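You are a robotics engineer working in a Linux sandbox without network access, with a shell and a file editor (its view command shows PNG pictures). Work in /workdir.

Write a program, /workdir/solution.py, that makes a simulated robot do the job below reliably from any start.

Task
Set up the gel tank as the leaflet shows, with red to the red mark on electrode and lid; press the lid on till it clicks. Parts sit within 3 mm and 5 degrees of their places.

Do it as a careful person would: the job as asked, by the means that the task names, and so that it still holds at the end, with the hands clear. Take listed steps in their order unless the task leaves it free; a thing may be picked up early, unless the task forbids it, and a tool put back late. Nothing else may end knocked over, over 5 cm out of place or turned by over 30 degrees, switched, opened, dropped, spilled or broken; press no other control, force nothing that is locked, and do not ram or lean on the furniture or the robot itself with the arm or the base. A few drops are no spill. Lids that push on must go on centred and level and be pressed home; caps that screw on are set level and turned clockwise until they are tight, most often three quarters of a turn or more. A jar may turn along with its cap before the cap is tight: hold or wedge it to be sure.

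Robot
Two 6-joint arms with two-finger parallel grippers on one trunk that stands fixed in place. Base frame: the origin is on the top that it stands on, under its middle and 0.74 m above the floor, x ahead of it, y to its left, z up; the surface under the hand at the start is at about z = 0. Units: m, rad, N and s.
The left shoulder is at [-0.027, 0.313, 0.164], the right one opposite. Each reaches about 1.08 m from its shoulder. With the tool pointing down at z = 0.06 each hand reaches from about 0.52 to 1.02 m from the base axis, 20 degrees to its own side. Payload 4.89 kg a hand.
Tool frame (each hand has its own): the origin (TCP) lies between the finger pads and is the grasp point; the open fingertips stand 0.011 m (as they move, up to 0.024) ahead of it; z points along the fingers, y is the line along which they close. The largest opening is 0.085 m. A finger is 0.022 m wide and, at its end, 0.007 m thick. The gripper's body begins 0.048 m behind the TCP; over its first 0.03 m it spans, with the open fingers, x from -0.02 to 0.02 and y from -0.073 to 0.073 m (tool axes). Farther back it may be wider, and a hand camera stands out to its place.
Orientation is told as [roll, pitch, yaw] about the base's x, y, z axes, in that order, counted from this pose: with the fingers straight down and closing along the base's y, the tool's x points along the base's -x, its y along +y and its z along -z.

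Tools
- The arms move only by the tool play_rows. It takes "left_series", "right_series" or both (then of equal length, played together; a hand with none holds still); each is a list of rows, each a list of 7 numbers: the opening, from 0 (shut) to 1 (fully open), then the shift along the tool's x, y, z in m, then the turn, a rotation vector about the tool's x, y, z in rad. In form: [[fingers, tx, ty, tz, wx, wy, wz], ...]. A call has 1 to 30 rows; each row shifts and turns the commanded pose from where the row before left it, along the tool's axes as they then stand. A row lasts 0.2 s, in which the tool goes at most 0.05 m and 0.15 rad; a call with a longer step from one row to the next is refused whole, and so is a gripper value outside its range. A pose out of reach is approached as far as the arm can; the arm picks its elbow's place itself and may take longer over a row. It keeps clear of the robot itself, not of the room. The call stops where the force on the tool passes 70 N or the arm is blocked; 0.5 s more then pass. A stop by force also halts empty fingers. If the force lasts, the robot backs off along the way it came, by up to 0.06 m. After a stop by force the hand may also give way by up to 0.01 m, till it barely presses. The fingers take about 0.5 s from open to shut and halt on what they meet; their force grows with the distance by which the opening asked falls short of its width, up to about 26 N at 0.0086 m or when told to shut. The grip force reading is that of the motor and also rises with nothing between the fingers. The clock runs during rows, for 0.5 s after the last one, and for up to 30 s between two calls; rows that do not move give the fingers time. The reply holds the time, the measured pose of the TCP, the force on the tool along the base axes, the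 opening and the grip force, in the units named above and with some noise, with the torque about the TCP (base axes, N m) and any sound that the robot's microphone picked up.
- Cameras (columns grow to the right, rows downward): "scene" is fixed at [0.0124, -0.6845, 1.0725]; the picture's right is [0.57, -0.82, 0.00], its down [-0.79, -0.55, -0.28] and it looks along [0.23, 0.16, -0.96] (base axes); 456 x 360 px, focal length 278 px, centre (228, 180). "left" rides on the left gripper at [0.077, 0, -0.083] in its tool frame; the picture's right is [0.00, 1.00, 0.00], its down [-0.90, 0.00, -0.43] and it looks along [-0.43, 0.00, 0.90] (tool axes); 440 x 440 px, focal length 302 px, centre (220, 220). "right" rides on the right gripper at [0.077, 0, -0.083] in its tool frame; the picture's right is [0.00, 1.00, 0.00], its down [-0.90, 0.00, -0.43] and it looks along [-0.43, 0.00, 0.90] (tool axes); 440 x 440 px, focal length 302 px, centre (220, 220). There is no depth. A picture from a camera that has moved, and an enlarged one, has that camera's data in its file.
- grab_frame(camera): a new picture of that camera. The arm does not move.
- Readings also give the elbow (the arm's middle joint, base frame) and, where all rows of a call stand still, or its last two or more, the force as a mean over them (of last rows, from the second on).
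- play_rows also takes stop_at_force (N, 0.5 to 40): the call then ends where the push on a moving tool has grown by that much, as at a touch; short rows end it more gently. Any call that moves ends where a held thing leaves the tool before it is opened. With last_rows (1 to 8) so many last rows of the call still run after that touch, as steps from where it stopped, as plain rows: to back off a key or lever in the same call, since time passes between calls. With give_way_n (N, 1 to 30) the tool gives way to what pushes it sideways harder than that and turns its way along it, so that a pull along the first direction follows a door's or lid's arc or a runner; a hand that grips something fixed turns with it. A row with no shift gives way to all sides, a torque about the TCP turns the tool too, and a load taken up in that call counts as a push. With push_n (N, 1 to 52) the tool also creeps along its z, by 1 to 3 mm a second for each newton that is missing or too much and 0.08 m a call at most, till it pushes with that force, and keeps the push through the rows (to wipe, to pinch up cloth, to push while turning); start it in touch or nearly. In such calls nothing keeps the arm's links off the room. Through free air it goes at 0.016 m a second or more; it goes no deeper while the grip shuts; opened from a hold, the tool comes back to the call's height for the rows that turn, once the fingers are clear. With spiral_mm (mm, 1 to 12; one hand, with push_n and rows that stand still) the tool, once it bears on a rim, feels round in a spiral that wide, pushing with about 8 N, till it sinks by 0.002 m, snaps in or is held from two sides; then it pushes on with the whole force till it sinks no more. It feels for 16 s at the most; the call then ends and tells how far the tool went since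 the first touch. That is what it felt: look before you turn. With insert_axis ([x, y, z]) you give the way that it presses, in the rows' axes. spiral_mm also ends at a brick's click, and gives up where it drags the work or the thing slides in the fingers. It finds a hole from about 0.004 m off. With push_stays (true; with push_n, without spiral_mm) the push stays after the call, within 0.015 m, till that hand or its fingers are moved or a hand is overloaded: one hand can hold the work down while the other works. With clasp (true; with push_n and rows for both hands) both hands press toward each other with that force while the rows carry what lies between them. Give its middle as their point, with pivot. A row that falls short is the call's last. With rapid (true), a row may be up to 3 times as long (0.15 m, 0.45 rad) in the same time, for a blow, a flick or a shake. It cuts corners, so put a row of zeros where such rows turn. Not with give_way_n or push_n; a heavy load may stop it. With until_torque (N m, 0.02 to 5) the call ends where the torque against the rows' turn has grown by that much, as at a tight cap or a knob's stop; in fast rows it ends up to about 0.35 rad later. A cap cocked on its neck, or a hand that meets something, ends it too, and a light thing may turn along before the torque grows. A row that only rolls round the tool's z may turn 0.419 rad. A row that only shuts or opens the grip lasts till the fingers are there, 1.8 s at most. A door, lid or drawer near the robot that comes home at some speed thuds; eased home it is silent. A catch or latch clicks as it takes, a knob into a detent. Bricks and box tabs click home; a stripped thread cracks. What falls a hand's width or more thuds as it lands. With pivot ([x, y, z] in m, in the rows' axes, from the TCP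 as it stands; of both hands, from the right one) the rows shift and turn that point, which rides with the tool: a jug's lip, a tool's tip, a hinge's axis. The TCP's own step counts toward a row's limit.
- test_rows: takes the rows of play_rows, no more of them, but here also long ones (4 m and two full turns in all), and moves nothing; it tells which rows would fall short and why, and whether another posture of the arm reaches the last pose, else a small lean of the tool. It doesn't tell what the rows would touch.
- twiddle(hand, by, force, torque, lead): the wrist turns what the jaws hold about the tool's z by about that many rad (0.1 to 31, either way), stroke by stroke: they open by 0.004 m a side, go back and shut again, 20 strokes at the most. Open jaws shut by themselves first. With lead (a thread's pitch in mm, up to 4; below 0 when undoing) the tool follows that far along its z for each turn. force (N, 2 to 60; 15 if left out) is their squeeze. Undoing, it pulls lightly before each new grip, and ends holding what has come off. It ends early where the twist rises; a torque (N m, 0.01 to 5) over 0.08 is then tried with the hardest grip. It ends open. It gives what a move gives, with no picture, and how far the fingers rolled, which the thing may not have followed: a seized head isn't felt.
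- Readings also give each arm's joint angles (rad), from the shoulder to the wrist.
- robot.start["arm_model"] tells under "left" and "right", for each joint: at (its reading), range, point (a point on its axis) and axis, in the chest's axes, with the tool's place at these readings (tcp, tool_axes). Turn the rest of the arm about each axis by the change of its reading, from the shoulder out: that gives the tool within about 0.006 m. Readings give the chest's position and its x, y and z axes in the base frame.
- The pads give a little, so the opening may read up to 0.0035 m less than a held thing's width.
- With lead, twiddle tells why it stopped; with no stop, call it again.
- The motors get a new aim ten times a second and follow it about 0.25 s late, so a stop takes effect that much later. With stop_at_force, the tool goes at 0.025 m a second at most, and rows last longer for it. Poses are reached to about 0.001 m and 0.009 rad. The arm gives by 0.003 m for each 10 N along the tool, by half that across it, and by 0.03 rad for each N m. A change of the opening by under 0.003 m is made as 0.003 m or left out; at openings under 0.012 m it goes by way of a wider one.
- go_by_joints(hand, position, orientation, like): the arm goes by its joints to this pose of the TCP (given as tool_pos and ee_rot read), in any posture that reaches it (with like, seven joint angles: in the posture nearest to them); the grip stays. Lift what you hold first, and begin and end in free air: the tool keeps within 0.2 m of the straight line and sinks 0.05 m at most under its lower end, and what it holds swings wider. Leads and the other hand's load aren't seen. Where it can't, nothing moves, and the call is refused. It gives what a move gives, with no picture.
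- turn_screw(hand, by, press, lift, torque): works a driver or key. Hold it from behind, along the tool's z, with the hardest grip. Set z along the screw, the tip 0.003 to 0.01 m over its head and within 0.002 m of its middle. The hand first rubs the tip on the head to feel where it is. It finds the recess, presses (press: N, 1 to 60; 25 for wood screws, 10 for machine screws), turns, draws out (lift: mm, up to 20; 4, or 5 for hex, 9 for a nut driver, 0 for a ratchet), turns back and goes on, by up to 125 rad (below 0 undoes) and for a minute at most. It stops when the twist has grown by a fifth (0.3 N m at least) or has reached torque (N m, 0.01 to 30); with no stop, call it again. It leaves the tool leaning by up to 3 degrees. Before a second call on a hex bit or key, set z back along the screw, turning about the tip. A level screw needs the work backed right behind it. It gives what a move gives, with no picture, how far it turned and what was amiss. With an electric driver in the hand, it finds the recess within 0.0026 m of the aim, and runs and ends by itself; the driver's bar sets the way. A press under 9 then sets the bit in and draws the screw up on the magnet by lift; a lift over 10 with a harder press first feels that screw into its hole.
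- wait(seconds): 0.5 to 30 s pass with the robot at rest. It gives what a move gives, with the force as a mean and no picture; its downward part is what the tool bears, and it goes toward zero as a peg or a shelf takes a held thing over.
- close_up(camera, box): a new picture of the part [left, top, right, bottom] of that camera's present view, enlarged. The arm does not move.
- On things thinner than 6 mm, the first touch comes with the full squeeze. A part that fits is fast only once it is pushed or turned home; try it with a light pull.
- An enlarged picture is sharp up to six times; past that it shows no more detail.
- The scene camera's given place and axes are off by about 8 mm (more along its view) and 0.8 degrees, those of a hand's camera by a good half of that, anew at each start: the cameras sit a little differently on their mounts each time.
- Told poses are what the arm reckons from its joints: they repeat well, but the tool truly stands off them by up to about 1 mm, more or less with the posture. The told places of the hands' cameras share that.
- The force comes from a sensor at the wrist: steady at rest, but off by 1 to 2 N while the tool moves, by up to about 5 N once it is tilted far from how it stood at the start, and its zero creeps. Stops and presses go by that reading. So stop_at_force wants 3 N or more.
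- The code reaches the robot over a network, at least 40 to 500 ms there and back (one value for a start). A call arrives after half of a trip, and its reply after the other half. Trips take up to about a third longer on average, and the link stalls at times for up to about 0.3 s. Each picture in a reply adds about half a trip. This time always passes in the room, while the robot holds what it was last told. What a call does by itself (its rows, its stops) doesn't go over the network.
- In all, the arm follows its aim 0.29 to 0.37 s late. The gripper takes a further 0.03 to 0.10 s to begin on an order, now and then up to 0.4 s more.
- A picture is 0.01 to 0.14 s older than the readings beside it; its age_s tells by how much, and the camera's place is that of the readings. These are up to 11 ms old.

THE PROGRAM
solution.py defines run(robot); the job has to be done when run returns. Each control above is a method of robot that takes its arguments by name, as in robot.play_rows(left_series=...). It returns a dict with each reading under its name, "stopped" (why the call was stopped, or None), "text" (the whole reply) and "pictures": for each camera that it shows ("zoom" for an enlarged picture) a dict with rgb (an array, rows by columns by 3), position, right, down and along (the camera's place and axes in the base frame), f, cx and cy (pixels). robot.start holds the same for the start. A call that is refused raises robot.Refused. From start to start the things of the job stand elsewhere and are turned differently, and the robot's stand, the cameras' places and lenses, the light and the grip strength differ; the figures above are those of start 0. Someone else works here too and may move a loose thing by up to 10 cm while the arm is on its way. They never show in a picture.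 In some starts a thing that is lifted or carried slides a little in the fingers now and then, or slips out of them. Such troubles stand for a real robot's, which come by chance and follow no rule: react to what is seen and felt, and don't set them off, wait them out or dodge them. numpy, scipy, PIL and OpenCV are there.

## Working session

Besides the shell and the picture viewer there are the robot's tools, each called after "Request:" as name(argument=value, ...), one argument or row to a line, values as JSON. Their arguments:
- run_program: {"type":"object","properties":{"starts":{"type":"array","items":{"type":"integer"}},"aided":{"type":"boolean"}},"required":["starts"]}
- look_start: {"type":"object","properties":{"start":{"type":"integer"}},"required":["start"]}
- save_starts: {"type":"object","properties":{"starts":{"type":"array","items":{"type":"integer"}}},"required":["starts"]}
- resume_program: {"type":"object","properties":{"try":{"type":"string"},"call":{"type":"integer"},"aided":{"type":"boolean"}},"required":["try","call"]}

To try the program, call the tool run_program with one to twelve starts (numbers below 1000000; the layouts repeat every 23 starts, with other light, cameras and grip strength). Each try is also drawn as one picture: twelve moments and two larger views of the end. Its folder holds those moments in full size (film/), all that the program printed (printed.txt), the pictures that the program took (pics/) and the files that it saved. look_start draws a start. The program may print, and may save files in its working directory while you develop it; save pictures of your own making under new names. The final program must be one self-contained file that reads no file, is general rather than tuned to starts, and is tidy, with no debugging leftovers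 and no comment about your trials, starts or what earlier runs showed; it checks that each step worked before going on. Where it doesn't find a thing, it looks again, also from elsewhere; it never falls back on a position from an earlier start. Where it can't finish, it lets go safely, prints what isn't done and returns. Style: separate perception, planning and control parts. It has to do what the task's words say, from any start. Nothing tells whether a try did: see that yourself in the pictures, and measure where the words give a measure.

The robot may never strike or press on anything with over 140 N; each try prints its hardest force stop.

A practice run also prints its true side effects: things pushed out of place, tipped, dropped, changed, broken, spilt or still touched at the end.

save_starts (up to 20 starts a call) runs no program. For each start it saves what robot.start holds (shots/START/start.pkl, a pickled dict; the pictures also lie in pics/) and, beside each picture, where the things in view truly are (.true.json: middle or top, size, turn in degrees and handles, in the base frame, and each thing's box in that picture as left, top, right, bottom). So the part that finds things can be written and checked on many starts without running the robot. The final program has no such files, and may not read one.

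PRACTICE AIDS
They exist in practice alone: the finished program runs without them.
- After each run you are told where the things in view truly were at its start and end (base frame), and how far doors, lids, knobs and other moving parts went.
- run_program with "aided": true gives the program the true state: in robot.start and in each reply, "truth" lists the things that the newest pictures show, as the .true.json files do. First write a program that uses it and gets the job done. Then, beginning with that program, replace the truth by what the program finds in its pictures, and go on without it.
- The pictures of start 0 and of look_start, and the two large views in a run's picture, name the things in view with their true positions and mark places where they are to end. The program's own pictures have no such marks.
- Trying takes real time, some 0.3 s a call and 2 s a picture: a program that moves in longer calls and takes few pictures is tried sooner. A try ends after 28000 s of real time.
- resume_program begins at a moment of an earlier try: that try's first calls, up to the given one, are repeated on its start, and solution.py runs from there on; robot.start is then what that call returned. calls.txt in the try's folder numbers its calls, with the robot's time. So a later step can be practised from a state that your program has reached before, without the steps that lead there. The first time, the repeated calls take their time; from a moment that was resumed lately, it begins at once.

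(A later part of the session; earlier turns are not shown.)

Request:
run_program(
  starts=[1012,1013,1014,1015,1016,1017,1018,1019,1020,1021,1022,1023],
)

```text
start 1012: the program ran to its end; ended at 596 s after 303 calls; force stops 0; side effects: none; picture: runs/029_start1012/film.png
truly, at the start (base frame, m): gel tank middle [0.154, -0.638, 0.024], turned 169.0 degrees; gel carrier middle [0.22, -0.376, 0.018], turned 5.0 degrees; black electrode plate middle [0.29, -0.177, 0.038], turned -90.0 degrees; red electrode plate middle [0.29, -0.219, 0.038], turned -90.0 degrees; casting gate middle [0.29, -0.261, 0.025], turned -90.0 degrees; casting gate middle [0.29, -0.303, 0.025], turned -90.0 degrees; green well comb middle [0.18, -0.842, 0.028], turned -90.0 degrees; yellow well comb middle [0.18, -0.758, 0.028], turned -90.0 degrees; purple well comb middle [0.18, -0.8, 0.028], turned -90.0 degrees; safety lid middle [0.402, -0.85, 0.032], turned 16.0 degrees; gel tank leaflet middle [0.529, -0.491, 0.133], turned -88.0 degrees; crusted electrode middle [0.37, 0.2, 0.023], turned -90.0 degrees; scrap dish middle [0.24, 0.1, 0.013], turned -90.0 degrees
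truly, at the end (base frame, m): gel tank middle [0.153, -0.638, 0.024], turned 168.0 degrees; gel carrier middle [0.153, -0.638, 0.044], turned -12.0 degrees; black electrode plate middle [0.249, -0.657, 0.048], turned 169.0 degrees; red electrode plate middle [0.057, -0.618, 0.048], turned -11.0 degrees; casting gate middle [0.209, -0.65, 0.047], turned 169.0 degrees; casting gate middle [0.097, -0.627, 0.047], turned 169.0 degrees; green well comb middle [0.18, -0.644, 0.054], turned -11.0 degrees; yellow well comb middle [0.153, -0.638, 0.054], turned -11.0 degrees; purple well comb middle [0.126, -0.633, 0.054], turned 169.0 degrees; safety lid middle [0.153, -0.638, 0.072], turned 168.0 degrees; gel tank leaflet middle [0.529, -0.491, 0.133], turned -88.0 degrees; electrode cover middle [0.22, 0.4, 0.1], turned -90.0 degrees
Looking again: the purple comb does not go into its seat.
The gel tank is set up and its lid has clicked.

start 1013: the program ran to its end; ended at 984 s after 412 calls; force stops 0; side effects: none; picture: runs/029_start1013/film.png
truly, at the start (base frame, m): gel tank middle [0.63, 0.283, 0.024], turned 133.0 degrees; gel carrier middle [0.503, 0.197, 0.018], turned 163.0 degrees; black electrode plate middle [0.238, 0.153, 0.038], turned 45.0 degrees; red electrode plate middle [0.268, 0.183, 0.038], turned 45.0 degrees; casting gate middle [0.298, 0.213, 0.025], turned 45.0 degrees; casting gate middle [0.327, 0.242, 0.025], turned 45.0 degrees; green well comb middle [0.786, 0.546, 0.028], turned 45.0 degrees; yellow well comb middle [0.727, 0.486, 0.028], turned 45.0 degrees; purple well comb middle [0.757, 0.516, 0.028], turned 45.0 degrees; safety lid middle [0.653, 0.698, 0.032], turned 1.0 degrees; gel tank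 leaflet middle [0.359, 0.51, 0.133], turned 41.0 degrees
truly, at the end (base frame, m): gel tank middle [0.63, 0.282, 0.024], turned 133.0 degrees; gel carrier middle [0.63, 0.282, 0.044], turned 133.0 degrees; black electrode plate middle [0.697, 0.211, 0.048], turned -47.0 degrees; red electrode plate middle [0.564, 0.354, 0.048], turned 133.0 degrees; casting gate middle [0.67, 0.241, 0.047], turned 133.0 degrees; casting gate middle [0.591, 0.324, 0.047], turned -47.0 degrees; green well comb middle [0.648, 0.261, 0.054], turned -47.0 degrees; yellow well comb middle [0.63, 0.282, 0.054], turned -47.0 degrees; purple well comb middle [0.611, 0.302, 0.054], turned -47.0 degrees; safety lid middle [0.63, 0.282, 0.072], turned 133.0 degrees; gel tank leaflet middle [0.363, 0.516, 0.133], turned 40.0 degrees
Looking again: the black electrode slipped out of the fingers.
Looking again: the first gate slipped out of the fingers.
Looking again: the first gate slipped out of the fingers.
Looking again: the second gate slipped out of the fingers.
Looking again: the second gate slipped out of the fingers.
The gel tank is set up and its lid has clicked.

start 1014: the program ran to its end; ended at 431 s after 216 calls; force stops 0; side effects: none; picture: runs/029_start1014/film.png
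truly, at the start (base frame, m): gel tank middle [0.237, -0.574, 0.024], turned 89.0 degrees; gel carrier middle [0.383, -0.398, 0.018], turned -130.0 degrees; black electrode plate middle [0.34, -0.177, 0.038], turned -90.0 degrees; red electrode plate middle [0.34, -0.219, 0.038], turned -90.0 degrees; casting gate middle [0.34, -0.261, 0.025], turned -90.0 degrees; casting gate middle [0.34, -0.303, 0.025], turned -90.0 degrees; green well comb middle [0.23, -0.842, 0.028], turned -90.0 degrees; yellow well comb middle [0.23, -0.758, 0.028], turned -90.0 degrees; purple well comb middle [0.23, -0.8, 0.028], turned -90.0 degrees; safety lid middle [0.393, -0.788, 0.032], turned 92.0 degrees; crusted electrode middle [0.42, 0.2, 0.023], turned -90.0 degrees; scrap dish middle [0.29, 0.1, 0.013], turned -90.0 degrees
truly, at the end (base frame, m): gel tank middle [0.237, -0.574, 0.024], turned 89.0 degrees; gel carrier middle [0.237, -0.574, 0.044], turned -91.0 degrees; black electrode plate middle [0.235, -0.672, 0.048], turned -90.0 degrees; red electrode plate middle [0.239, -0.476, 0.048], turned -91.0 degrees; casting gate middle [0.237, -0.517, 0.047], turned -91.0 degrees; casting gate middle [0.236, -0.631, 0.047], turned -91.0 degrees; green well comb middle [0.237, -0.603, 0.054], turned -91.0 degrees; yellow well comb middle [0.237, -0.575, 0.054], turned -91.0 degrees; purple well comb middle [0.237, -0.547, 0.054], turned -91.0 degrees; safety lid middle [0.237, -0.574, 0.072], turned 89.0 degrees; gel tank leaflet middle [0.574, -0.457, 0.133], turned -93.0 degrees
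The gel tank is set up and its lid has clicked.

start 1015: the program ran to its end; ended at 395 s after 217 calls; force stops 0; side effects: none; picture: runs/029_start1015/film.png
truly, at the start (base frame, m): gel tank middle [0.614, 0.258, 0.024], turned 75.0 degrees; gel carrier middle [0.308, 0.047, 0.018], turned -8.0 degrees; black electrode plate middle [0.238, 0.153, 0.038], turned 45.0 degrees; red electrode plate middle [0.268, 0.183, 0.038], turned 45.0 degrees; casting gate middle [0.298, 0.213, 0.025], turned 45.0 degrees; casting gate middle [0.327, 0.243, 0.025], turned 45.0 degrees; green well comb middle [0.786, 0.546, 0.028], turned 45.0 degrees; yellow well comb middle [0.727, 0.486, 0.028], turned 45.0 degrees; purple well comb middle [0.757, 0.516, 0.028], turned 45.0 degrees; safety lid middle [0.61, 0.537, 0.032], turned -129.0 degrees; gel tank leaflet middle [0.364, 0.547, 0.133], turned 50.0 degrees
truly, at the end (base frame, m): gel tank middle [0.614, 0.258, 0.024], turned 75.0 degrees; gel carrier middle [0.615, 0.258, 0.044], turned 75.0 degrees; black electrode plate middle [0.587, 0.163, 0.048], turned 75.0 degrees; red electrode plate middle [0.64, 0.352, 0.048], turned 75.0 degrees; casting gate middle [0.599, 0.202, 0.047], turned 75.0 degrees; casting gate middle [0.629, 0.313, 0.047], turned 74.0 degrees; green well comb middle [0.608, 0.231, 0.054], turned 75.0 degrees; yellow well comb middle [0.615, 0.258, 0.054], turned 75.0 degrees; purple well comb middle [0.623, 0.285, 0.054], turned 75.0 degrees; safety lid middle [0.614, 0.258, 0.072], turned 75.0 degrees; gel tank leaflet middle [0.364, 0.547, 0.133], turned 50.0 degrees
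The gel tank is set up and its lid has clicked.

start 1016: the program ran to its end; ended at 404 s after 251 calls; force stops 0; side effects: none; picture: runs/029_start1016/film.png
truly, at the start (base frame, m): gel tank middle [0.619, 0.268, 0.024], turned 157.0 degrees; gel carrier middle [0.115, 0.157, 0.018], turned 126.0 degrees; black electrode plate middle [0.238, 0.153, 0.038], turned 45.0 degrees; red electrode plate middle [0.268, 0.183, 0.038], turned 45.0 degrees; casting gate middle [0.298, 0.213, 0.025], turned 45.0 degrees; casting gate middle [0.327, 0.242, 0.025], turned 45.0 degrees; green well comb middle [0.786, 0.546, 0.028], turned 45.0 degrees; yellow well comb middle [0.727, 0.486, 0.028], turned 45.0 degrees; purple well comb middle [0.757, 0.516, 0.028], turned 45.0 degrees; safety lid middle [0.63, 0.555, 0.032], turned 49.0 degrees; gel tank leaflet middle [0.415, 0.639, 0.133], turned 57.0 degrees
truly, at the end (base frame, m): gel tank middle [0.62, 0.269, 0.024], turned 157.0 degrees; gel carrier middle [0.62, 0.269, 0.044], turned 158.0 degrees; black electrode plate middle [0.71, 0.232, 0.048], turned 157.0 degrees; red electrode plate middle [0.529, 0.307, 0.048], turned -23.0 degrees; casting gate middle [0.672, 0.248, 0.047], turned -23.0 degrees; casting gate middle [0.566, 0.291, 0.047], turned -23.0 degrees; green well comb middle [0.646, 0.259, 0.054], turned -22.0 degrees; yellow well comb middle [0.62, 0.27, 0.054], turned -23.0 degrees; purple well comb middle [0.594, 0.281, 0.054], turned -22.0 degrees; safety lid middle [0.62, 0.269, 0.072], turned 157.0 degrees; gel tank leaflet middle [0.415, 0.639, 0.133], turned 57.0 degrees
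Looking again: the green comb slipped out of the fingers.
The gel tank is set up and its lid has clicked.

start 1017: the program ran to its end; ended at 383 s after 221 calls; force stops 0; side effects: none; picture: runs/029_start1017/film.png
truly, at the start (base frame, m): gel tank middle [0.798, 0.369, 0.024], turned 100.0 degrees; gel carrier middle [0.3, 0.443, 0.018], turned 12.0 degrees; black electrode plate middle [0.38, 0.295, 0.038], turned 45.0 degrees; red electrode plate middle [0.409, 0.325, 0.038], turned 45.0 degrees; casting gate middle [0.439, 0.354, 0.025], turned 45.0 degrees; casting gate middle [0.469, 0.384, 0.025], turned 45.0 degrees; green well comb middle [0.928, 0.687, 0.028], turned 45.0 degrees; yellow well comb middle [0.868, 0.628, 0.028], turned 45.0 degrees; purple well comb middle [0.898, 0.658, 0.028], turned 45.0 degrees; safety lid middle [0.904, 0.819, 0.032], turned -140.0 degrees; gel tank leaflet middle [0.505, 0.673, 0.133], turned 50.0 degrees
truly, at the end (base frame, m): gel tank middle [0.798, 0.369, 0.024], turned 100.0 degrees; gel carrier middle [0.799, 0.369, 0.044], turned -80.0 degrees; black electrode plate middle [0.815, 0.273, 0.048], turned 100.0 degrees; red electrode plate middle [0.782, 0.466, 0.048], turned 100.0 degrees; casting gate middle [0.788, 0.425, 0.047], turned 100.0 degrees; casting gate middle [0.808, 0.313, 0.047], turned 100.0 degrees; green well comb middle [0.804, 0.341, 0.054], turned 100.0 degrees; yellow well comb middle [0.798, 0.369, 0.054], turned 100.0 degrees; purple well comb middle [0.794, 0.397, 0.054], turned 100.0 degrees; safety lid middle [0.798, 0.369, 0.072], turned 100.0 degrees
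The gel tank is set up and its lid has clicked.

start 1018: the program ran to its end; ended at 609 s after 320 calls; force stops 0; side effects: none; picture: runs/029_start1018/film.png
truly, at the start (base frame, m): gel tank middle [0.279, -0.504, 0.024], turned 18.0 degrees; gel carrier middle [0.215, -0.283, 0.018], turned -161.0 degrees; black electrode plate middle [0.34, -0.177, 0.038], turned -90.0 degrees; red electrode plate middle [0.34, -0.219, 0.038], turned -90.0 degrees; casting gate middle [0.34, -0.261, 0.025], turned -90.0 degrees; casting gate middle [0.34, -0.303, 0.025], turned -90.0 degrees; green well comb middle [0.23, -0.842, 0.028], turned -90.0 degrees; yellow well comb middle [0.23, -0.758, 0.028], turned -90.0 degrees; purple well comb middle [0.23, -0.8, 0.028], turned -90.0 degrees; safety lid middle [0.392, -0.869, 0.032], turned 136.0 degrees; scrap dish middle [0.29, 0.1, 0.013], turned -90.0 degrees; crusted electrode middle [0.42, 0.2, 0.023], turned -90.0 degrees; gel tank leaflet middle [0.56, -0.436, 0.133], turned -84.0 degrees
truly, at the end (base frame, m): gel tank middle [0.279, -0.502, 0.024], turned 18.0 degrees; gel carrier middle [0.278, -0.501, 0.044], turned -162.0 degrees; black electrode plate middle [0.185, -0.532, 0.048], turned -162.0 degrees; red electrode plate middle [0.372, -0.473, 0.048], turned -162.0 degrees; casting gate middle [0.333, -0.485, 0.047], turned -163.0 degrees; casting gate middle [0.224, -0.52, 0.047], turned -163.0 degrees; green well comb middle [0.251, -0.509, 0.054], turned -162.0 degrees; yellow well comb middle [0.279, -0.502, 0.054], turned 18.0 degrees; purple well comb middle [0.305, -0.493, 0.054], turned -162.0 degrees; safety lid middle [0.279, -0.502, 0.072], turned 18.0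 degrees; gel tank leaflet middle [0.56, -0.436, 0.133], turned -84.0 degrees
Looking again: the black electrode does not go into its seat.
Looking again: the hand did not get down to the green comb.
The gel tank is set up and its lid has clicked.

start 1019: the program ran to its end; ended at 370 s after 219 calls; force stops 0; side effects: none; picture: runs/029_start1019/film.png
truly, at the start (base frame, m): gel tank middle [0.284, -0.581, 0.024], turned 25.0 degrees; gel carrier middle [0.223, -0.136, 0.018], turned 75.0 degrees; black electrode plate middle [0.34, -0.177, 0.038], turned -90.0 degrees; red electrode plate middle [0.34, -0.219, 0.038], turned -90.0 degrees; casting gate middle [0.34, -0.261, 0.025], turned -90.0 degrees; casting gate middle [0.34, -0.303, 0.025], turned -90.0 degrees; green well comb middle [0.23, -0.842, 0.028], turned -90.0 degrees; yellow well comb middle [0.23, -0.758, 0.028], turned -90.0 degrees; purple well comb middle [0.23, -0.8, 0.028], turned -90.0 degrees; safety lid middle [0.38, -0.913, 0.032], turned 133.0 degrees; crusted electrode middle [0.42, 0.2, 0.023], turned -90.0 degrees; scrap dish middle [0.29, 0.1, 0.013], turned -90.0 degrees
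truly, at the end (base frame, m): gel tank middle [0.283, -0.579, 0.024], turned 25.0 degrees; gel carrier middle [0.283, -0.579, 0.044], turned 25.0 degrees; black electrode plate middle [0.194, -0.62, 0.048], turned -155.0 degrees; red electrode plate middle [0.371, -0.537, 0.048], turned -155.0 degrees; casting gate middle [0.334, -0.555, 0.047], turned -154.0 degrees; casting gate middle [0.231, -0.602, 0.047], turned -155.0 degrees; green well comb middle [0.257, -0.591, 0.054], turned -155.0 degrees; yellow well comb middle [0.282, -0.579, 0.054], turned -155.0 degrees; purple well comb middle [0.308, -0.567, 0.054], turned -155.0 degrees; safety lid middle [0.283, -0.579, 0.072], turned 25.0 degrees; gel tank leaflet middle [0.59, -0.476, 0.133], turned -83.0 degrees
The gel tank is set up and its lid has clicked.

start 1020: the program ran to its end; ended at 436 s after 252 calls; force stops 0; side effects: none; picture: runs/029_start1020/film.png
truly, at the start (base frame, m): gel tank middle [0.607, 0.321, 0.024], turned -20.0 degrees; gel carrier middle [0.427, 0.149, 0.018], turned 172.0 degrees; black electrode plate middle [0.238, 0.153, 0.038], turned 45.0 degrees; red electrode plate middle [0.268, 0.183, 0.038], turned 45.0 degrees; casting gate middle [0.298, 0.213, 0.025], turned 45.0 degrees; casting gate middle [0.327, 0.243, 0.025], turned 45.0 degrees; green well comb middle [0.786, 0.546, 0.028], turned 45.0 degrees; yellow well comb middle [0.727, 0.486, 0.028], turned 45.0 degrees; purple well comb middle [0.757, 0.516, 0.028], turned 45.0 degrees; safety lid middle [0.679, 0.609, 0.032], turned -135.0 degrees; gel tank leaflet middle [0.373, 0.635, 0.133], turned 44.0 degrees
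truly, at the end (base frame, m): gel tank middle [0.607, 0.321, 0.024], turned -20.0 degrees; gel carrier middle [0.606, 0.32, 0.044], turned 160.0 degrees; black electrode plate middle [0.515, 0.355, 0.048], turned 160.0 degrees; red electrode plate middle [0.698, 0.286, 0.048], turned -20.0 degrees; casting gate middle [0.66, 0.301, 0.047], turned -20.0 degrees; casting gate middle [0.554, 0.341, 0.047], turned -20.0 degrees; green well comb middle [0.58, 0.33, 0.054], turned -20.0 degrees; yellow well comb middle [0.606, 0.321, 0.054], turned -20.0 degrees; purple well comb middle [0.632, 0.31, 0.054], turned -20.0 degrees; safety lid middle [0.607, 0.321, 0.072], turned -20.0 degrees; gel tank leaflet middle [0.373, 0.635, 0.133], turned 44.0 degrees
Looking again: the first gate slipped out of the fingers.
Looking again: the yellow comb slipped out of the fingers.
The gel tank is set up and its lid has clicked.

start 1021: the program ran to its end; ended at 426 s after 231 calls; force stops 0; side effects: none; picture: runs/029_start1021/film.png
truly, at the start (base frame, m): gel tank middle [0.491, 0.306, 0.024], turned 162.0 degrees; gel carrier middle [0.101, 0.177, 0.018], turned -85.0 degrees; black electrode plate middle [0.238, 0.153, 0.038], turned 45.0 degrees; red electrode plate middle [0.268, 0.183, 0.038], turned 45.0 degrees; casting gate middle [0.298, 0.213, 0.025], turned 45.0 degrees; casting gate middle [0.327, 0.242, 0.025], turned 45.0 degrees; green well comb middle [0.786, 0.546, 0.028], turned 45.0 degrees; yellow well comb middle [0.727, 0.486, 0.028], turned 45.0 degrees; purple well comb middle [0.757, 0.516, 0.028], turned 45.0 degrees; safety lid middle [0.643, 0.723, 0.032], turned -67.0 degrees; gel tank leaflet middle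 [0.336, 0.575, 0.133], turned 42.0 degrees
truly, at the end (base frame, m): gel tank middle [0.491, 0.307, 0.024], turned 162.0 degrees; gel carrier middle [0.492, 0.306, 0.044], turned -18.0 degrees; black electrode plate middle [0.584, 0.276, 0.048], turned 162.0 degrees; red electrode plate middle [0.398, 0.337, 0.048], turned 162.0 degrees; casting gate middle [0.546, 0.29, 0.047], turned -18.0 degrees; casting gate middle [0.437, 0.324, 0.047], turned -17.0 degrees; green well comb middle [0.518, 0.297, 0.054], turned -18.0 degrees; yellow well comb middle [0.492, 0.306, 0.054], turned -18.0 degrees; purple well comb middle [0.465, 0.315, 0.054], turned -18.0 degrees; safety lid middle [0.491, 0.307, 0.072], turned 162.0 degrees; gel tank leaflet middle [0.336, 0.575, 0.133], turned 42.0 degrees
The gel tank is set up and its lid has clicked.

start 1022: the program ran to its end; ended at 441 s after 216 calls; force stops 0; side effects: none; picture: runs/029_start1022/film.png
truly, at the start (base frame, m): gel tank middle [0.297, -0.605, 0.025], turned -121.0 degrees; gel carrier middle [0.179, -0.224, 0.018], turned -169.0 degrees; black electrode plate middle [0.34, -0.177, 0.038], turned -90.0 degrees; red electrode plate middle [0.34, -0.219, 0.038], turned -90.0 degrees; casting gate middle [0.34, -0.261, 0.025], turned -90.0 degrees; casting gate middle [0.34, -0.303, 0.025], turned -90.0 degrees; green well comb middle [0.23, -0.842, 0.028], turned -90.0 degrees; yellow well comb middle [0.23, -0.758, 0.028], turned -90.0 degrees; purple well comb middle [0.23, -0.8, 0.028], turned -90.0 degrees; safety lid middle [0.476, -0.875, 0.032], turned 23.0 degrees; scrap dish middle [0.29, 0.1, 0.013], turned -90.0 degrees; crusted electrode middle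 [0.42, 0.2, 0.023], turned -90.0 degrees
truly, at the end (base frame, m): gel tank middle [0.299, -0.607, 0.025], turned -121.0 degrees; gel carrier middle [0.299, -0.607, 0.045], turned 59.0 degrees; black electrode plate middle [0.35, -0.523, 0.048], turned -121.0 degrees; red electrode plate middle [0.248, -0.69, 0.048], turned -121.0 degrees; casting gate middle [0.328, -0.557, 0.047], turned -121.0 degrees; casting gate middle [0.27, -0.656, 0.048], turned -121.0 degrees; green well comb middle [0.314, -0.583, 0.054], turned -121.0 degrees; yellow well comb middle [0.3, -0.607, 0.055], turned -121.0 degrees; purple well comb middle [0.285, -0.632, 0.055], turned -121.0 degrees; safety lid middle [0.299, -0.607, 0.073], turned -121.0 degrees; gel tank leaflet middle [0.589, -0.49, 0.133], turned -91.0 degrees
The gel tank is set up and its lid has clicked.

start 1023: the program ran to its end; ended at 556 s after 296 calls; force stops 0; side effects: none; picture: runs/029_start1023/film.png
truly, at the start (base frame, m): gel tank middle [0.109, -0.658, 0.024], turned 178.0 degrees; gel carrier middle [0.35, -0.592, 0.018], turned 84.0 degrees; black electrode plate middle [0.29, -0.227, 0.038], turned -90.0 degrees; red electrode plate middle [0.29, -0.269, 0.038], turned -90.0 degrees; casting gate middle [0.29, -0.311, 0.025], turned -90.0 degrees; casting gate middle [0.29, -0.353, 0.025], turned -90.0 degrees; green well comb middle [0.18, -0.892, 0.028], turned -90.0 degrees; yellow well comb middle [0.18, -0.808, 0.028], turned -90.0 degrees; purple well comb middle [0.18, -0.85, 0.028], turned -90.0 degrees; safety lid middle [0.301, -0.849, 0.032], turned -92.0 degrees; gel tank leaflet middle [0.498, -0.565, 0.133], turned -90.0 degrees; crusted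 electrode middle [0.37, 0.15, 0.023], turned -90.0 degrees; scrap dish middle [0.24, 0.05, 0.013], turned -90.0 degrees
truly, at the end (base frame, m): gel tank middle [0.109, -0.656, 0.024], turned 178.0 degrees; gel carrier middle [0.109, -0.657, 0.044], turned -2.0 degrees; black electrode plate middle [0.207, -0.659, 0.048], turned 177.0 degrees; red electrode plate middle [0.011, -0.652, 0.048], turned 178.0 degrees; casting gate middle [0.052, -0.653, 0.047], turned 178.0 degrees; casting gate middle [0.166, -0.658, 0.047], turned 178.0 degrees; green well comb middle [0.137, -0.658, 0.054], turned 178.0 degrees; yellow well comb middle [0.109, -0.656, 0.054], turned 178.0 degrees; purple well comb middle [0.081, -0.655, 0.054], turned -2.0 degrees; safety lid middle [0.109, -0.656, 0.072], turned 178.0 degrees; clamp nut middle [0.22, 0.262, 0.12], turned -90.0 degrees; gel tank leaflet middle [0.498, -0.565, 0.133], turned -90.0 degrees; clamp bar middle [0.22, 0.35, 0.105], turned -90.0 degrees; electrode cover middle [0.22, 0.35, 0.1], turned -90.0 degrees
Looking again: the purple comb does not go into its seat.
The gel tank is set up and its lid has clicked.
```

```bash
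cd /workdir && ls runs | tail -14 && ls runs/029_start1012 && cat dev/brief.sh && cat src/20_parts.py
```

```text
028_start2049
028_start2055
029_start1012
029_start1013
029_start1014
029_start1015
029_start1016
029_start1017
029_start1018
029_start1019
029_start1020
029_start1021
029_start1022
029_start1023
calls.txt
film
film.png
pics
printed.txt
solution.py
#!/bin/bash
# usage: brief.sh RUNPREFIX   short view of the traces
for d in /workdir/runs/$1_start*; do echo "=== $(basename $d)"; grep -E "!!|FORCED|BLOCKER|direct False|pinch [1-9]|drop 0.0[0-9]|thud|END|cpu|REJECT|NO TRAVEL|Traceback|Error|NOT SEATED|force on the tool passed|blocked|out of reach|= False" $d/trace.txt | cut -c1-${2:-150} | sed 's/ play_rows STOP stopped//'; done


# ---------------------------------------------------------------------------
# The things of the job, measured in mm. Each has its origin under its middle
# and z up; the tank's and the lid's x points to the red end, a plate's x
# through its faces.
# ---------------------------------------------------------------------------

CHANNELS = (None, "any", "light", "dark", "warm", "red", "orange", "yellow", "green", "blue", "purple")
SIDES = (-1, 1)


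def span(extent):
    """A range as (low, high); a single number n stands for -n..n."""
    return (-extent, extent) if np.isscalar(extent) else tuple(sorted(extent))


def block(x, y, z):
    """A box as its middle and its half sizes, in m."""
    spans = np.array([span(x), span(y), span(z)]) * MM
    return np.array([spans.mean(axis=1), (spans[:, 1] - spans[:, 0]) / 2])


def corners(box):
    return box[0] + box[1] * np.array(list(itertools.product(SIDES, repeat=3)))


def rectangle(u, v):
    (u0, u1), (v0, v1) = span(u), span(v)
    return [(u0, v0), (u1, v0), (u1, v1), (u0, v1)]


def circle(u, radius):
    return [(u + radius * np.cos(a), radius * np.sin(a)) for a in np.arange(16) * np.pi / 8]


def prism(outline, extent, rim="any", crease="any", axis=2, step=3.0, foot=True, rounding=0.0):
    """Points on the edges of an anticlockwise outline drawn out along an axis.

    Each row holds a point, the normals of the two faces that meet there, the channels
    in which the edge shows with one and with both faces in view, and its radius.
    """
    outline, (low, high), rows = np.array(outline, float), span(extent), []
    sides = np.roll(outline, -1, axis=0) - outline
    normals = np.c_[unit(sides[:, ::-1] * (1, -1)), np.zeros(len(sides))]

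    def add(start, end, first, second):
        count = max(int(round(np.linalg.norm(end - start) / step)), 1 if len(outline) > 4 else 3)
        for t in (np.arange(count) + 0.5) / count:
            rows.append([(start + t * (end - start)) * MM, first, second])

    for i, (point, side) in enumerate(zip(outline, sides)):
        for level, facing in ((high, 1), (low, -1))[:1 + foot]:
            add(np.r_[point, level], np.r_[point + side, level], normals[i], (0, 0, facing))
        if high > low and np.cross(normals[i - 1], normals[i])[2] > 0:
            add(np.r_[point, low], np.r_[point, high], normals[i - 1], normals[i])
    rows = np.roll(np.array(rows), axis + 1, axis=2).reshape(-1, 9)
    return np.c_[rows, np.tile((CHANNELS.index(rim), CHANNELS.index(crease), rounding * MM), (len(rows), 1))]


def rim_probes(channel, x, y, z, margin, count):
    """Probes across the outline of a rectangle: (channel, point inside, point outside)."""
    long = [(channel, (u, s * (y - margin), z), (u, s * (y + margin), z))
            for s in SIDES for u in np.linspace(-x + 2 * margin, x - 2 * margin, count)]
    return long + [(channel, (s * (x - margin), v, z), (s * (x + margin), v, z))
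                   for s in SIDES for v in (-y / 2, y / 2)]


@dataclass(frozen=True, eq=False)
class Pinch:
    """A piece of a part that the fingers can close on, along one of the part's axes."""
    piece: np.ndarray
    axis: int
    opening: float
    penalty: float = 0.0

    @property
    def width(self):
        return 2 * self.piece[1, self.axis]


@dataclass(frozen=True, eq=False)
class Shape:
    solids: list                # boxes that make up the thing
    edges: np.ndarray           # rows of prism()
    probes: list = ()           # contrasts that tell it from above, see rim_probes()
    enough: float = 0.0         # the probes' least sum where the thing stands
    sure: float = 0.55          # least share of its edges that pictures must bear out
    paints: list = ()           # (box, channel, weight) for telling it in any attitude
    pinches: list = ()
    rests: list = ()            # attitudes in which it may be put down on the bench
    twins: list = ()            # turns about its middle that leave it looking the same
    falls: list = ()            # other attitudes that a first look may take for the same
    hides: bool = True          # whether its solids are true enough to tell what it hides
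    clear: bool = False         # whether the tank shows through it

    @cached_property
    def hull(self):
        return np.vstack([corners(box) for box in self.solids])

    @cached_property
    def bounds(self):
        return block(*(np.c_[self.hull.min(axis=0), self.hull.max(axis=0)] / MM))

    @property
    def small(self):
        return self.bounds[1].max() < 0.04

    def alike(self, pose):
        """The frames that stand for the same placing as this one."""
        middle = frame(self.bounds[0])
        return [pose] + [pose @ middle @ twin @ inverse(middle) for twin in self.twins]


UPRIGHT, HALF_TURN = np.eye(4), turned(2, np.pi)
LYING = [turned(1, s * np.pi / 2) for s in SIDES]


def rolled(angle, height):
    """A turn about a line along x at a height."""
    return frame((0, 0, height * MM)) @ turned(0, angle) @ frame((0, 0, -height * MM))


def tank_shape():
    solids = [block(125, 50, (0, 10)), block(106, 32, (10, 14)), block(63.5, 28.5, (14, 26))]
    base = prism(rectangle(125, 50), (1, 10), "dark", None, step=5, rounding=1.5)
    edges = [base[np.abs(np.abs(base[:, 0]) - 90 * MM) > 27 * MM],     # not beside the labels
             prism(rectangle(111.2, 37.1), (40, 40), "blue", None, step=5, foot=False),
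             prism(rectangle(63.5, 28.5), (26, 26), "light", "light", step=5, foot=False)]
    probes = rim_probes("dark", 125, 50, 10, 7, 4)
    for s in SIDES:
        solids += [block(106, (s * 28.5, s * 32), (10, 48)), block((s * 102.5, s * 106), 32, (10, 48)),
                   block(111, (s * 32, s * 37), (35, 40)), block((s * 106, s * 111), 37, (35, 40))]
        solids += [block((t * x - 1.75, t * x + 1.75), (s * 24, s * 28.5), (14, 46))
                   for t in SIDES for x in (52.3, 62.3, 92)]
        probes += [("red", (x, s * 43, 10), (-x, s * 43, 10)) for x in (75, 90, 105)]
        probes += [("light", (s * 45, y, 26), (s * 85, y, 14)) for y in (-12, 12)]
        probes += [("blue", (s * 85, y, 14), (s * 30, y, 26)) for y in (-12, 12)]
    labels = [(block((67, 113), (s * 40, s * 47), (10, 10.5)), "red", 1) for s in SIDES]
    return Shape(solids, np.vstack(edges), probes, 12, paints=labels + [(block(125, 50, (0, 10)), "black", 1)])


def rack_shape(length, solids, slots, colours):
    probes = rim_probes("dark", length, 31, 4, 7, 3)
    probes += [(colour, (x, s * y, 45), (x, s * 60, 4))
               for colour in colours for x in slots for s in SIDES for y in (8, 20)]
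    solids = [block(length, 31, (0, 4))] + solids
    return Shape(solids, prism(rectangle(length, 31), (0, 4), "dark", None, step=4), probes, 17,
                 paints=[(box, "black", 1) for box in solids], twins=[HALF_TURN])


def plate_pinches(thickness, z, opening):
    body = block(thickness / 2, 28, z)
    return [Pinch(body, 0, opening), Pinch(body, 1, 0.070, 0.02)]


def electrode_shape(channel):
    body, pin = block(4, 28, (0, 52)), block(2.3, 2.3, (52, 67))
    edges = [prism(rectangle(4, 28), (0, 52), channel if channel == "red" else "any"),
             prism(circle(0, 3.8), (52, 53.5), "yellow", None),
             prism(circle(0, 2), (54, 65.5), "yellow", None, step=2, foot=False)]
    return Shape([body, pin], np.vstack(edges), paints=[(body, channel, 1), (pin, "yellow", 6)],
                 pinches=plate_pinches(8, (0, 52), 0.026) + [Pinch(body, 2, 0.085, 0.04)],
                 rests=[UPRIGHT] + LYING, twins=[HALF_TURN])


def gate_shape():
    body = block(3, 28, (0, 42))
    return Shape([body], prism(rectangle(3, 28), (0, 42), "orange"), paints=[(body, "orange", 1)],
                 pinches=plate_pinches(6, (0, 42), 0.022) + [Pinch(body, 2, 0.056, 0.04)],
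                 rests=[UPRIGHT] + LYING, twins=[turned(axis, np.pi) for axis in range(3)])


def comb_shape(channel):
    spine, teeth = block(2.5, 28, (22.5, 44)), block(1, 22.5, (0, 22.5))
    return Shape([spine, teeth], prism(rectangle(2.5, 28), (22.5, 44), channel),
                 paints=[(spine, channel, 1), (teeth, channel, 0.5)],
                 pinches=plate_pinches(5, (22.5, 44), 0.019) + [Pinch(block(1, 22.5, (0, 44)), 2, 0.058, 0.05)],
                 rests=LYING, twins=[HALF_TURN])


def carrier_shape():
    notches = [(x + dx, z) for x in (28, 0, -28)
               for dx, z in ((5, 36), (2.8, 33), (2.8, 28.5), (-2.8, 28.5), (-2.8, 33), (-5, 36))]
    wall = [(z, x) for x, z in [(-50, 0), (50, 0), (50, 36)] + notches + [(-50, 36)]][::-1]
    floor = block(50, 28, (0, 4))
    solids, edges, probes = [floor], [prism(rectangle(50, 23), (0, 4))], []
    pinches = [Pinch(block(50, 28, (0, 36)), 1, 0.074), Pinch(block(50, 19, (0, 4)), 2, 0.022, 0.04)]
    for s in SIDES:
        y = (s * 23, s * 28)
        solids += [block(50, y, (0, 28.5))]
        solids += [block((t * a, t * b), y, (28.5, 36)) for t in SIDES for a, b in ((4, 24), (32, 50))]
        edges += [prism(wall, y, axis=1)]
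        probes += [("light", (t * x, s * 25.5, 36), (t * x, s * beside, 36))
                   for t in SIDES for x in (10, 18, 38, 46) for beside in (18, 33)]
        probes += [("light", (x + dx, s * 25.5, 36), (x, s * 25.5, 36))
                   for x in (-28, 0, 28, -55, 55) for dx in (-11, 11) if abs(x + dx) < 50]
        pinches += [Pinch(block(50, y, (4, 36)), 1, 0.024, 0.015)]
    falls = [rolled(np.pi, 18)] + [frame((0, y * MM, 10 * MM)) @ rolled(s * np.pi / 2, 18)
                                   for s in SIDES for y in (-9, 9)]
    edges = np.vstack(edges)
    seams = np.hypot(np.abs(edges[:, 1]) - 23 * MM, edges[:, 2]) < 0.1 * MM
    return Shape(solids, edges[~seams], probes, 30, pinches=pinches, rests=[UPRIGHT] + LYING,
                 twins=[HALF_TURN], falls=falls)


def lid_shape():
    handle = block(25, 7, (46, 64))
    sockets = [block((s * 91, s * 105), 7, (46, 56)) for s in SIDES]
    edges = [prism(rectangle(111, 37), (0, 46), step=8),
             prism(rectangle(24.8, 7), (46, 64), "dark", None, step=2.5, rounding=1.8),
             prism(circle(-98, 8.8), (46, 56), "dark", None),
             prism(circle(98, 8.8), (46, 56), "red", None)]
    probes = [("warm", outside, inside) for _, inside, outside in rim_probes(None, 111, 37, 46, 12, 3)]
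    probes += [("dark", (x, 0, 64), (x, s * 22, 46)) for s in SIDES for x in (-18, 0, 18)]
    probes += [("dark", (s * 18, 0, 64), (s * x, 0, 46)) for s in SIDES for x in (45, 70)]
    probes += [(channel, (x, 0, 54), (x + dx, s * dy, 46)) for channel, x in (("dark", -98), ("red", 98))
               for s in SIDES for dx, dy in ((0, 22), (-0.2 * x, 18), (-0.3 * x, 5))]
    return Shape([block(111, 37, (0, 46)), handle] + sockets, np.vstack(edges), probes, 20, 0.45,
                 paints=[(handle, "black", 1), (sockets[0], "black", 1), (sockets[1], "red", 2)],
                 pinches=[Pinch(handle, 1, 0.040), Pinch(handle, 0, 0.070, 0.012)],
                 rests=[UPRIGHT], falls=[rolled(a, 53) for a in np.radians(np.arange(-120, 121, 15))], clear=True)


# A leaflet's origin is the middle of its lower front edge; its face leans back along y.
LEAFLET_WIDTH, LEAFLET_SIDE = 420, [(0, 0), (193, 0), (152, 265)]


def leaflet_shape():
    x, slope = LEAFLET_WIDTH / 2, np.r_[0, LEAFLET_SIDE[2]]
    probes = [("warm", np.r_[u, 0, 0] + 0.05 * slope, (u, -18, 0)) for u in np.linspace(20 - x, x - 20, 10)]
    probes += [("warm", np.r_[s * (x - 14), 0, 0] + t * slope, np.r_[s * (x + 18), 0, 0] + t * slope)
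               for s in SIDES for t in (0.05, 0.2, 0.35, 0.5, 0.7, 0.9)]
    edges = prism(LEAFLET_SIDE, x, "warm", "warm", axis=0, step=8)
    on_face = np.abs(edges[:, 1:3] @ unit(slope[:0:-1] * (1, -1))) < MM
    steps = [block(x, (t * slope[1], 193 - 41 * t), (t * slope[2], (t + 0.1) * slope[2])) for t in np.arange(10) / 10]
    return Shape(steps, edges[on_face], probes, 12, 0.35, hides=False)


PLATE_SLOTS, COMB_SLOTS = (-63, -21, 21, 63), (-42, 0, 42)
SHAPES = {
    "leaflet": leaflet_shape(),
    "tank": tank_shape(),
    "plate rack": rack_shape(
        87, [block((x + s * 4.3, x + s * 8.3), 28, (4, 16)) for x in PLATE_SLOTS for s in SIDES],
        PLATE_SLOTS, ("red", "orange")),
    "comb rack": rack_shape(
        72, [block(59, (s * 23, s * 28), (4, 28.5)) for s in SIDES]
        + [block((s * a, s * b), (t * 23, t * 28), (28.5, 36))
           for s in SIDES for t in SIDES for a, b in ((4, 38), (46, 59))],
        COMB_SLOTS, ("yellow", "purple", "green")),
    "red electrode": electrode_shape("red"),
    "black electrode": electrode_shape("black"),
    "carrier": carrier_shape(),
    "first gate": gate_shape(),
    "second gate": gate_shape(),
    "purple comb": comb_shape("purple"),
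    "yellow comb": comb_shape("yellow"),
    "green comb": comb_shape("green"),
    "lid": lid_shape(),
}

# Each rack's slots, the height at which parts stand in them, and the parts that it keeps.
RACKS = {
    "plate rack": (PLATE_SLOTS, 4, ("red electrode", "first gate", "second gate", "black electrode")),
    "comb rack": (COMB_SLOTS, 6, ("purple comb", "yellow comb", "green comb")),
}

# The leaflet's steps in their order: the parts of each, and their seats (x, z) in the tank.
STEPS = [
    {"red electrode": (98, 14), "black electrode": (-98, 14)},
    {"carrier": (0, 26)},
    {"first gate": (57.3, 26), "second gate": (-57.3, 26)},
    {"purple comb": (28, 32), "yellow comb": (0, 32), "green comb": (-28, 32)},
    {"lid": (0, 40)},
]
SEATS = {thing: seat for step in STEPS for thing, seat in step.items()}


def seat_of(thing, tank):
    x, z = SEATS[thing]
    return tank @ frame((x * MM, 0.0, z * MM))


def finger_reach(gap):
    """How far the fingertips stand ahead of the TCP at an opening."""
    return 0.0243 - 0.0133 * ((gap - 0.015) / 0.070) ** 2
```

View /workdir/runs/029_start1013/film.png

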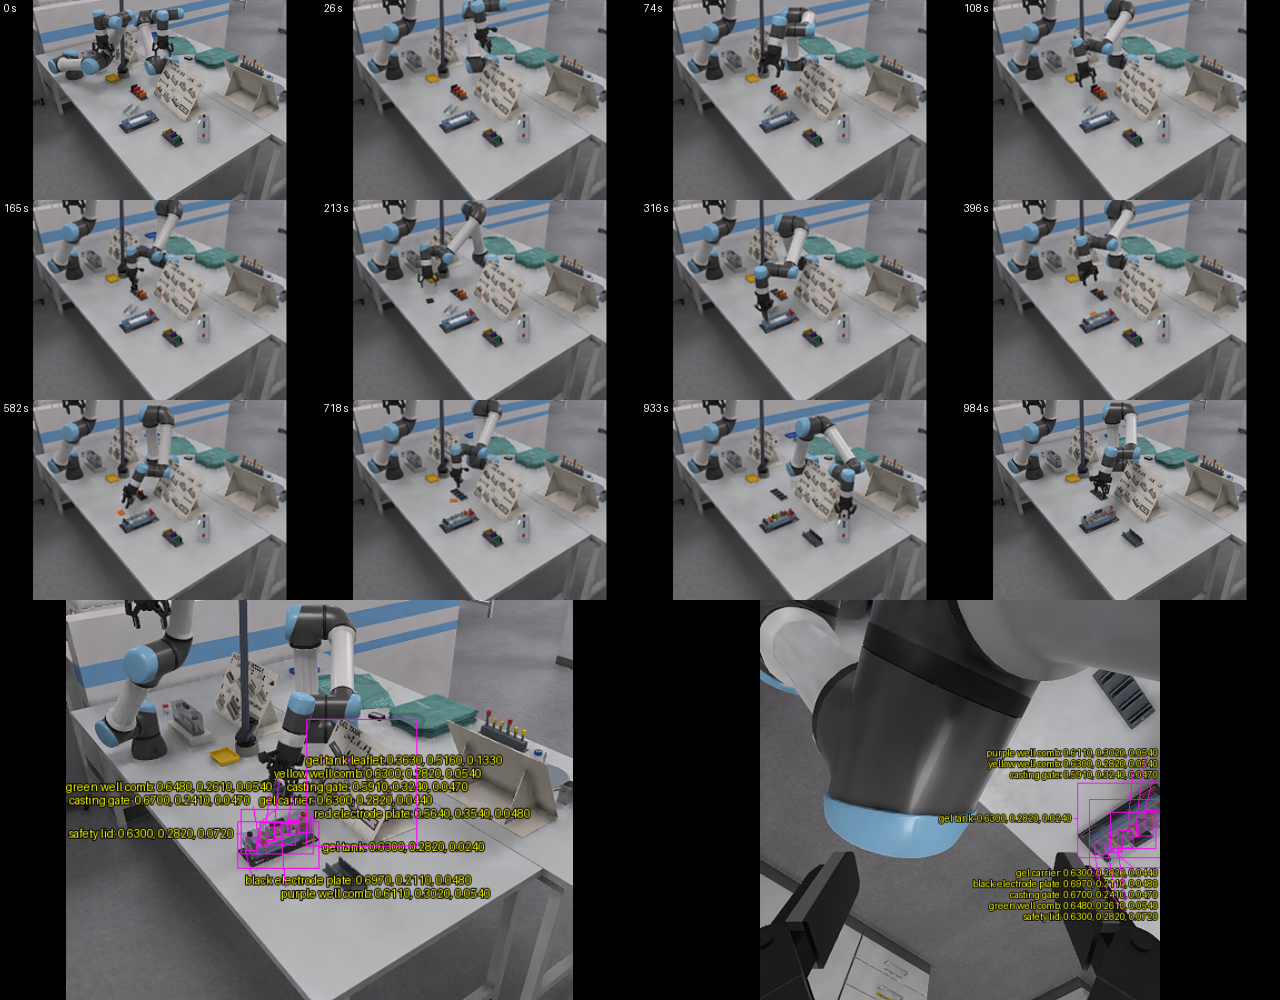

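```bash
cd /workdir && cat > dev/ends029.py <<'EOF'
import numpy as np
# tank, carrier, black, red, gate, gate, green, yellow, purple, lid : x y z deg
E = {
1012: "153 -638 24 168;153 -638 44 -12;249 -657 48 169;57 -618 48 -11;209 -650 47 169;97 -627 47 169;180 -644 54 -11;153 -638 54 -11;126 -633 54 169;153 -638 72 168",
1013: "630 282 24 133;630 282 44 133;697 211 48 -47;564 354 48 133;670 241 47 133;591 324 47 -47;648 261 54 -47;630 282 54 -47;611 302 54 -47;630 282 72 133",
1014: "237 -574 24 89;237 -574 44 -91;235 -672 48 -90;239 -476 48 -91;237 -517 47 -91;236 -631 47 -91;237 -603 54 -91;237 -575 54 -91;237 -547 54 -91;237 -574 72 89",
1015: "614 258 24 75;615 258 44 75;587 163 48 75;640 352 48 75;599 202 47 75;629 313 47 74;608 231 54 75;615 258 54 75;623 285 54 75;614 258 72 75",
1016: "620 269 24 157;620 269 44 158;710 232 48 157;529 307 48 -23;672 248 47 -23;566 291 47 -23;646 259 54 -22;620 270 54 -23;594 281 54 -22;620 269 72 157",
1017: "798 369 24 100;799 369 44 -80;815 273 48 100;782 466 48 100;788 425 47 100;808 313 47 100;804 341 54 100;798 369 54 100;794 397 54 100;798 369 72 100",
1018: "279 -502 24 18;278 -501 44 -162;185 -532 48 -162;372 -473 48 -162;333 -485 47 -163;224 -520 47 -163;251 -509 54 -162;279 -502 54 18;305 -493 54 -162;279 -502 72 18",
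1019: "283 -579 24 25;283 -579 44 25;194 -620 48 -155;371 -537 48 -155;334 -555 47 -154;231 -602 47 -155;257 -591 54 -155;282 -579 54 -155;308 -567 54 -155;283 -579 72 25",
1020: "607 321 24 -20;606 320 44 160;515 355 48 160;698 286 48 -20;660 301 47 -20;554 341 47 -20;580 330 54 -20;606 321 54 -20;632 310 54 -20;607 321 72 -20",
1021: "491 307 24 162;492 306 44 -18;584 276 48 162;398 337 48 162;546 290 47 -18;437 324 47 -17;518 297 54 -18;492 306 54 -18;465 315 54 -18;491 307 72 162",
1022: "299 -607 25 -121;299 -607 45 59;350 -523 48 -121;248 -690 48 -121;328 -557 47 -121;270 -656 48 -121;314 -583 54 -121;300 -607 55 -121;285 -632 55 -121;299 -607 73 -121",
1023: "109 -656 24 178;109 -657 44 -2;207 -659 48 177;11 -652 48 178;52 -653 47 178;166 -658 47 178;137 -658 54 178;109 -656 54 178;81 -655 54 -2;109 -656 72 178",
}
def check(E):
    seats = [("carrier",0,20),("black",-98,23.5),("red",98,23.5),("gate",None,23),("gate",None,23),("green",-28,30),("yellow",0,30),("purple",28,30),("lid",0,48)]
    for s, t in E.items():
        r = np.array([[float(v) for v in p.split()] for p in t.split(";")])
        a = np.radians(r[0,3]); R = np.array([[np.cos(a), np.sin(a)], [-np.sin(a), np.cos(a)]])
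        worst, wa, gates = (0, ""), 0, []
        for (n, x, z), p in zip(seats, r[1:]):
            l = R @ (p[:2] - r[0,:2])
            if x is None: x = 57.3*np.sign(l[0]); gates.append(np.sign(l[0]))
            d = np.linalg.norm([l[0]-x, l[1], p[2]-r[0,2]-z]); worst = max(worst, (d, n))
            m = 360 if n == "lid" else 180
            wa = max(wa, abs((p[3]-r[0,3]+m/2) % m - m/2))
        print(s, "worst %.1f mm (%s), %.0f deg, gates at both ends: %s" % (*worst, wa, sum(gates) == 0))
if __name__ == "__main__": check(E)
EOF
python3 dev/ends029.py; cmp solution.py runs/029_start1012/solution.py && echo same-file; for d in runs/029_start*; do echo $d $(grep -c -i click $d/calls.txt) $(grep -c -i thud $d/calls.txt); done; tail -5 runs/029_start1012/calls.txt
```

```text
1012 worst 1.5 mm (black), 1 deg, gates at both ends: True
1013 worst 1.3 mm (gate), 0 deg, gates at both ends: True
1014 worst 1.1 mm (green), 1 deg, gates at both ends: True
1015 worst 1.8 mm (purple), 1 deg, gates at both ends: True
1016 worst 1.6 mm (gate), 1 deg, gates at both ends: True
1017 worst 1.2 mm (red), 0 deg, gates at both ends: True
1018 worst 2.1 mm (green), 1 deg, gates at both ends: True
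1019 worst 1.2 mm (gate), 1 deg, gates at both ends: True
1020 worst 1.9 mm (purple), 0 deg, gates at both ends: True
1021 worst 1.4 mm (yellow), 1 deg, gates at both ends: True
1022 worst 1.4 mm (gate), 0 deg, gates at both ends: True
1023 worst 1.0 mm (gate), 1 deg, gates at both ends: True
same-file
runs/029_start1012 0 0
runs/029_start1013 0 0
runs/029_start1014 0 0
runs/029_start1015 0 0
runs/029_start1016 0 0
runs/029_start1017 0 0
runs/029_start1018 0 0
runs/029_start1019 0 0
runs/029_start1020 0 0
runs/029_start1021 0 0
runs/029_start1022 0 0
runs/029_start1023 0 0
299 588.5 s close_up
300 593.3 s play_rows
301 593.5 s grab_frame
302 595.7 s play_rows
303 595.9 s close_up
```

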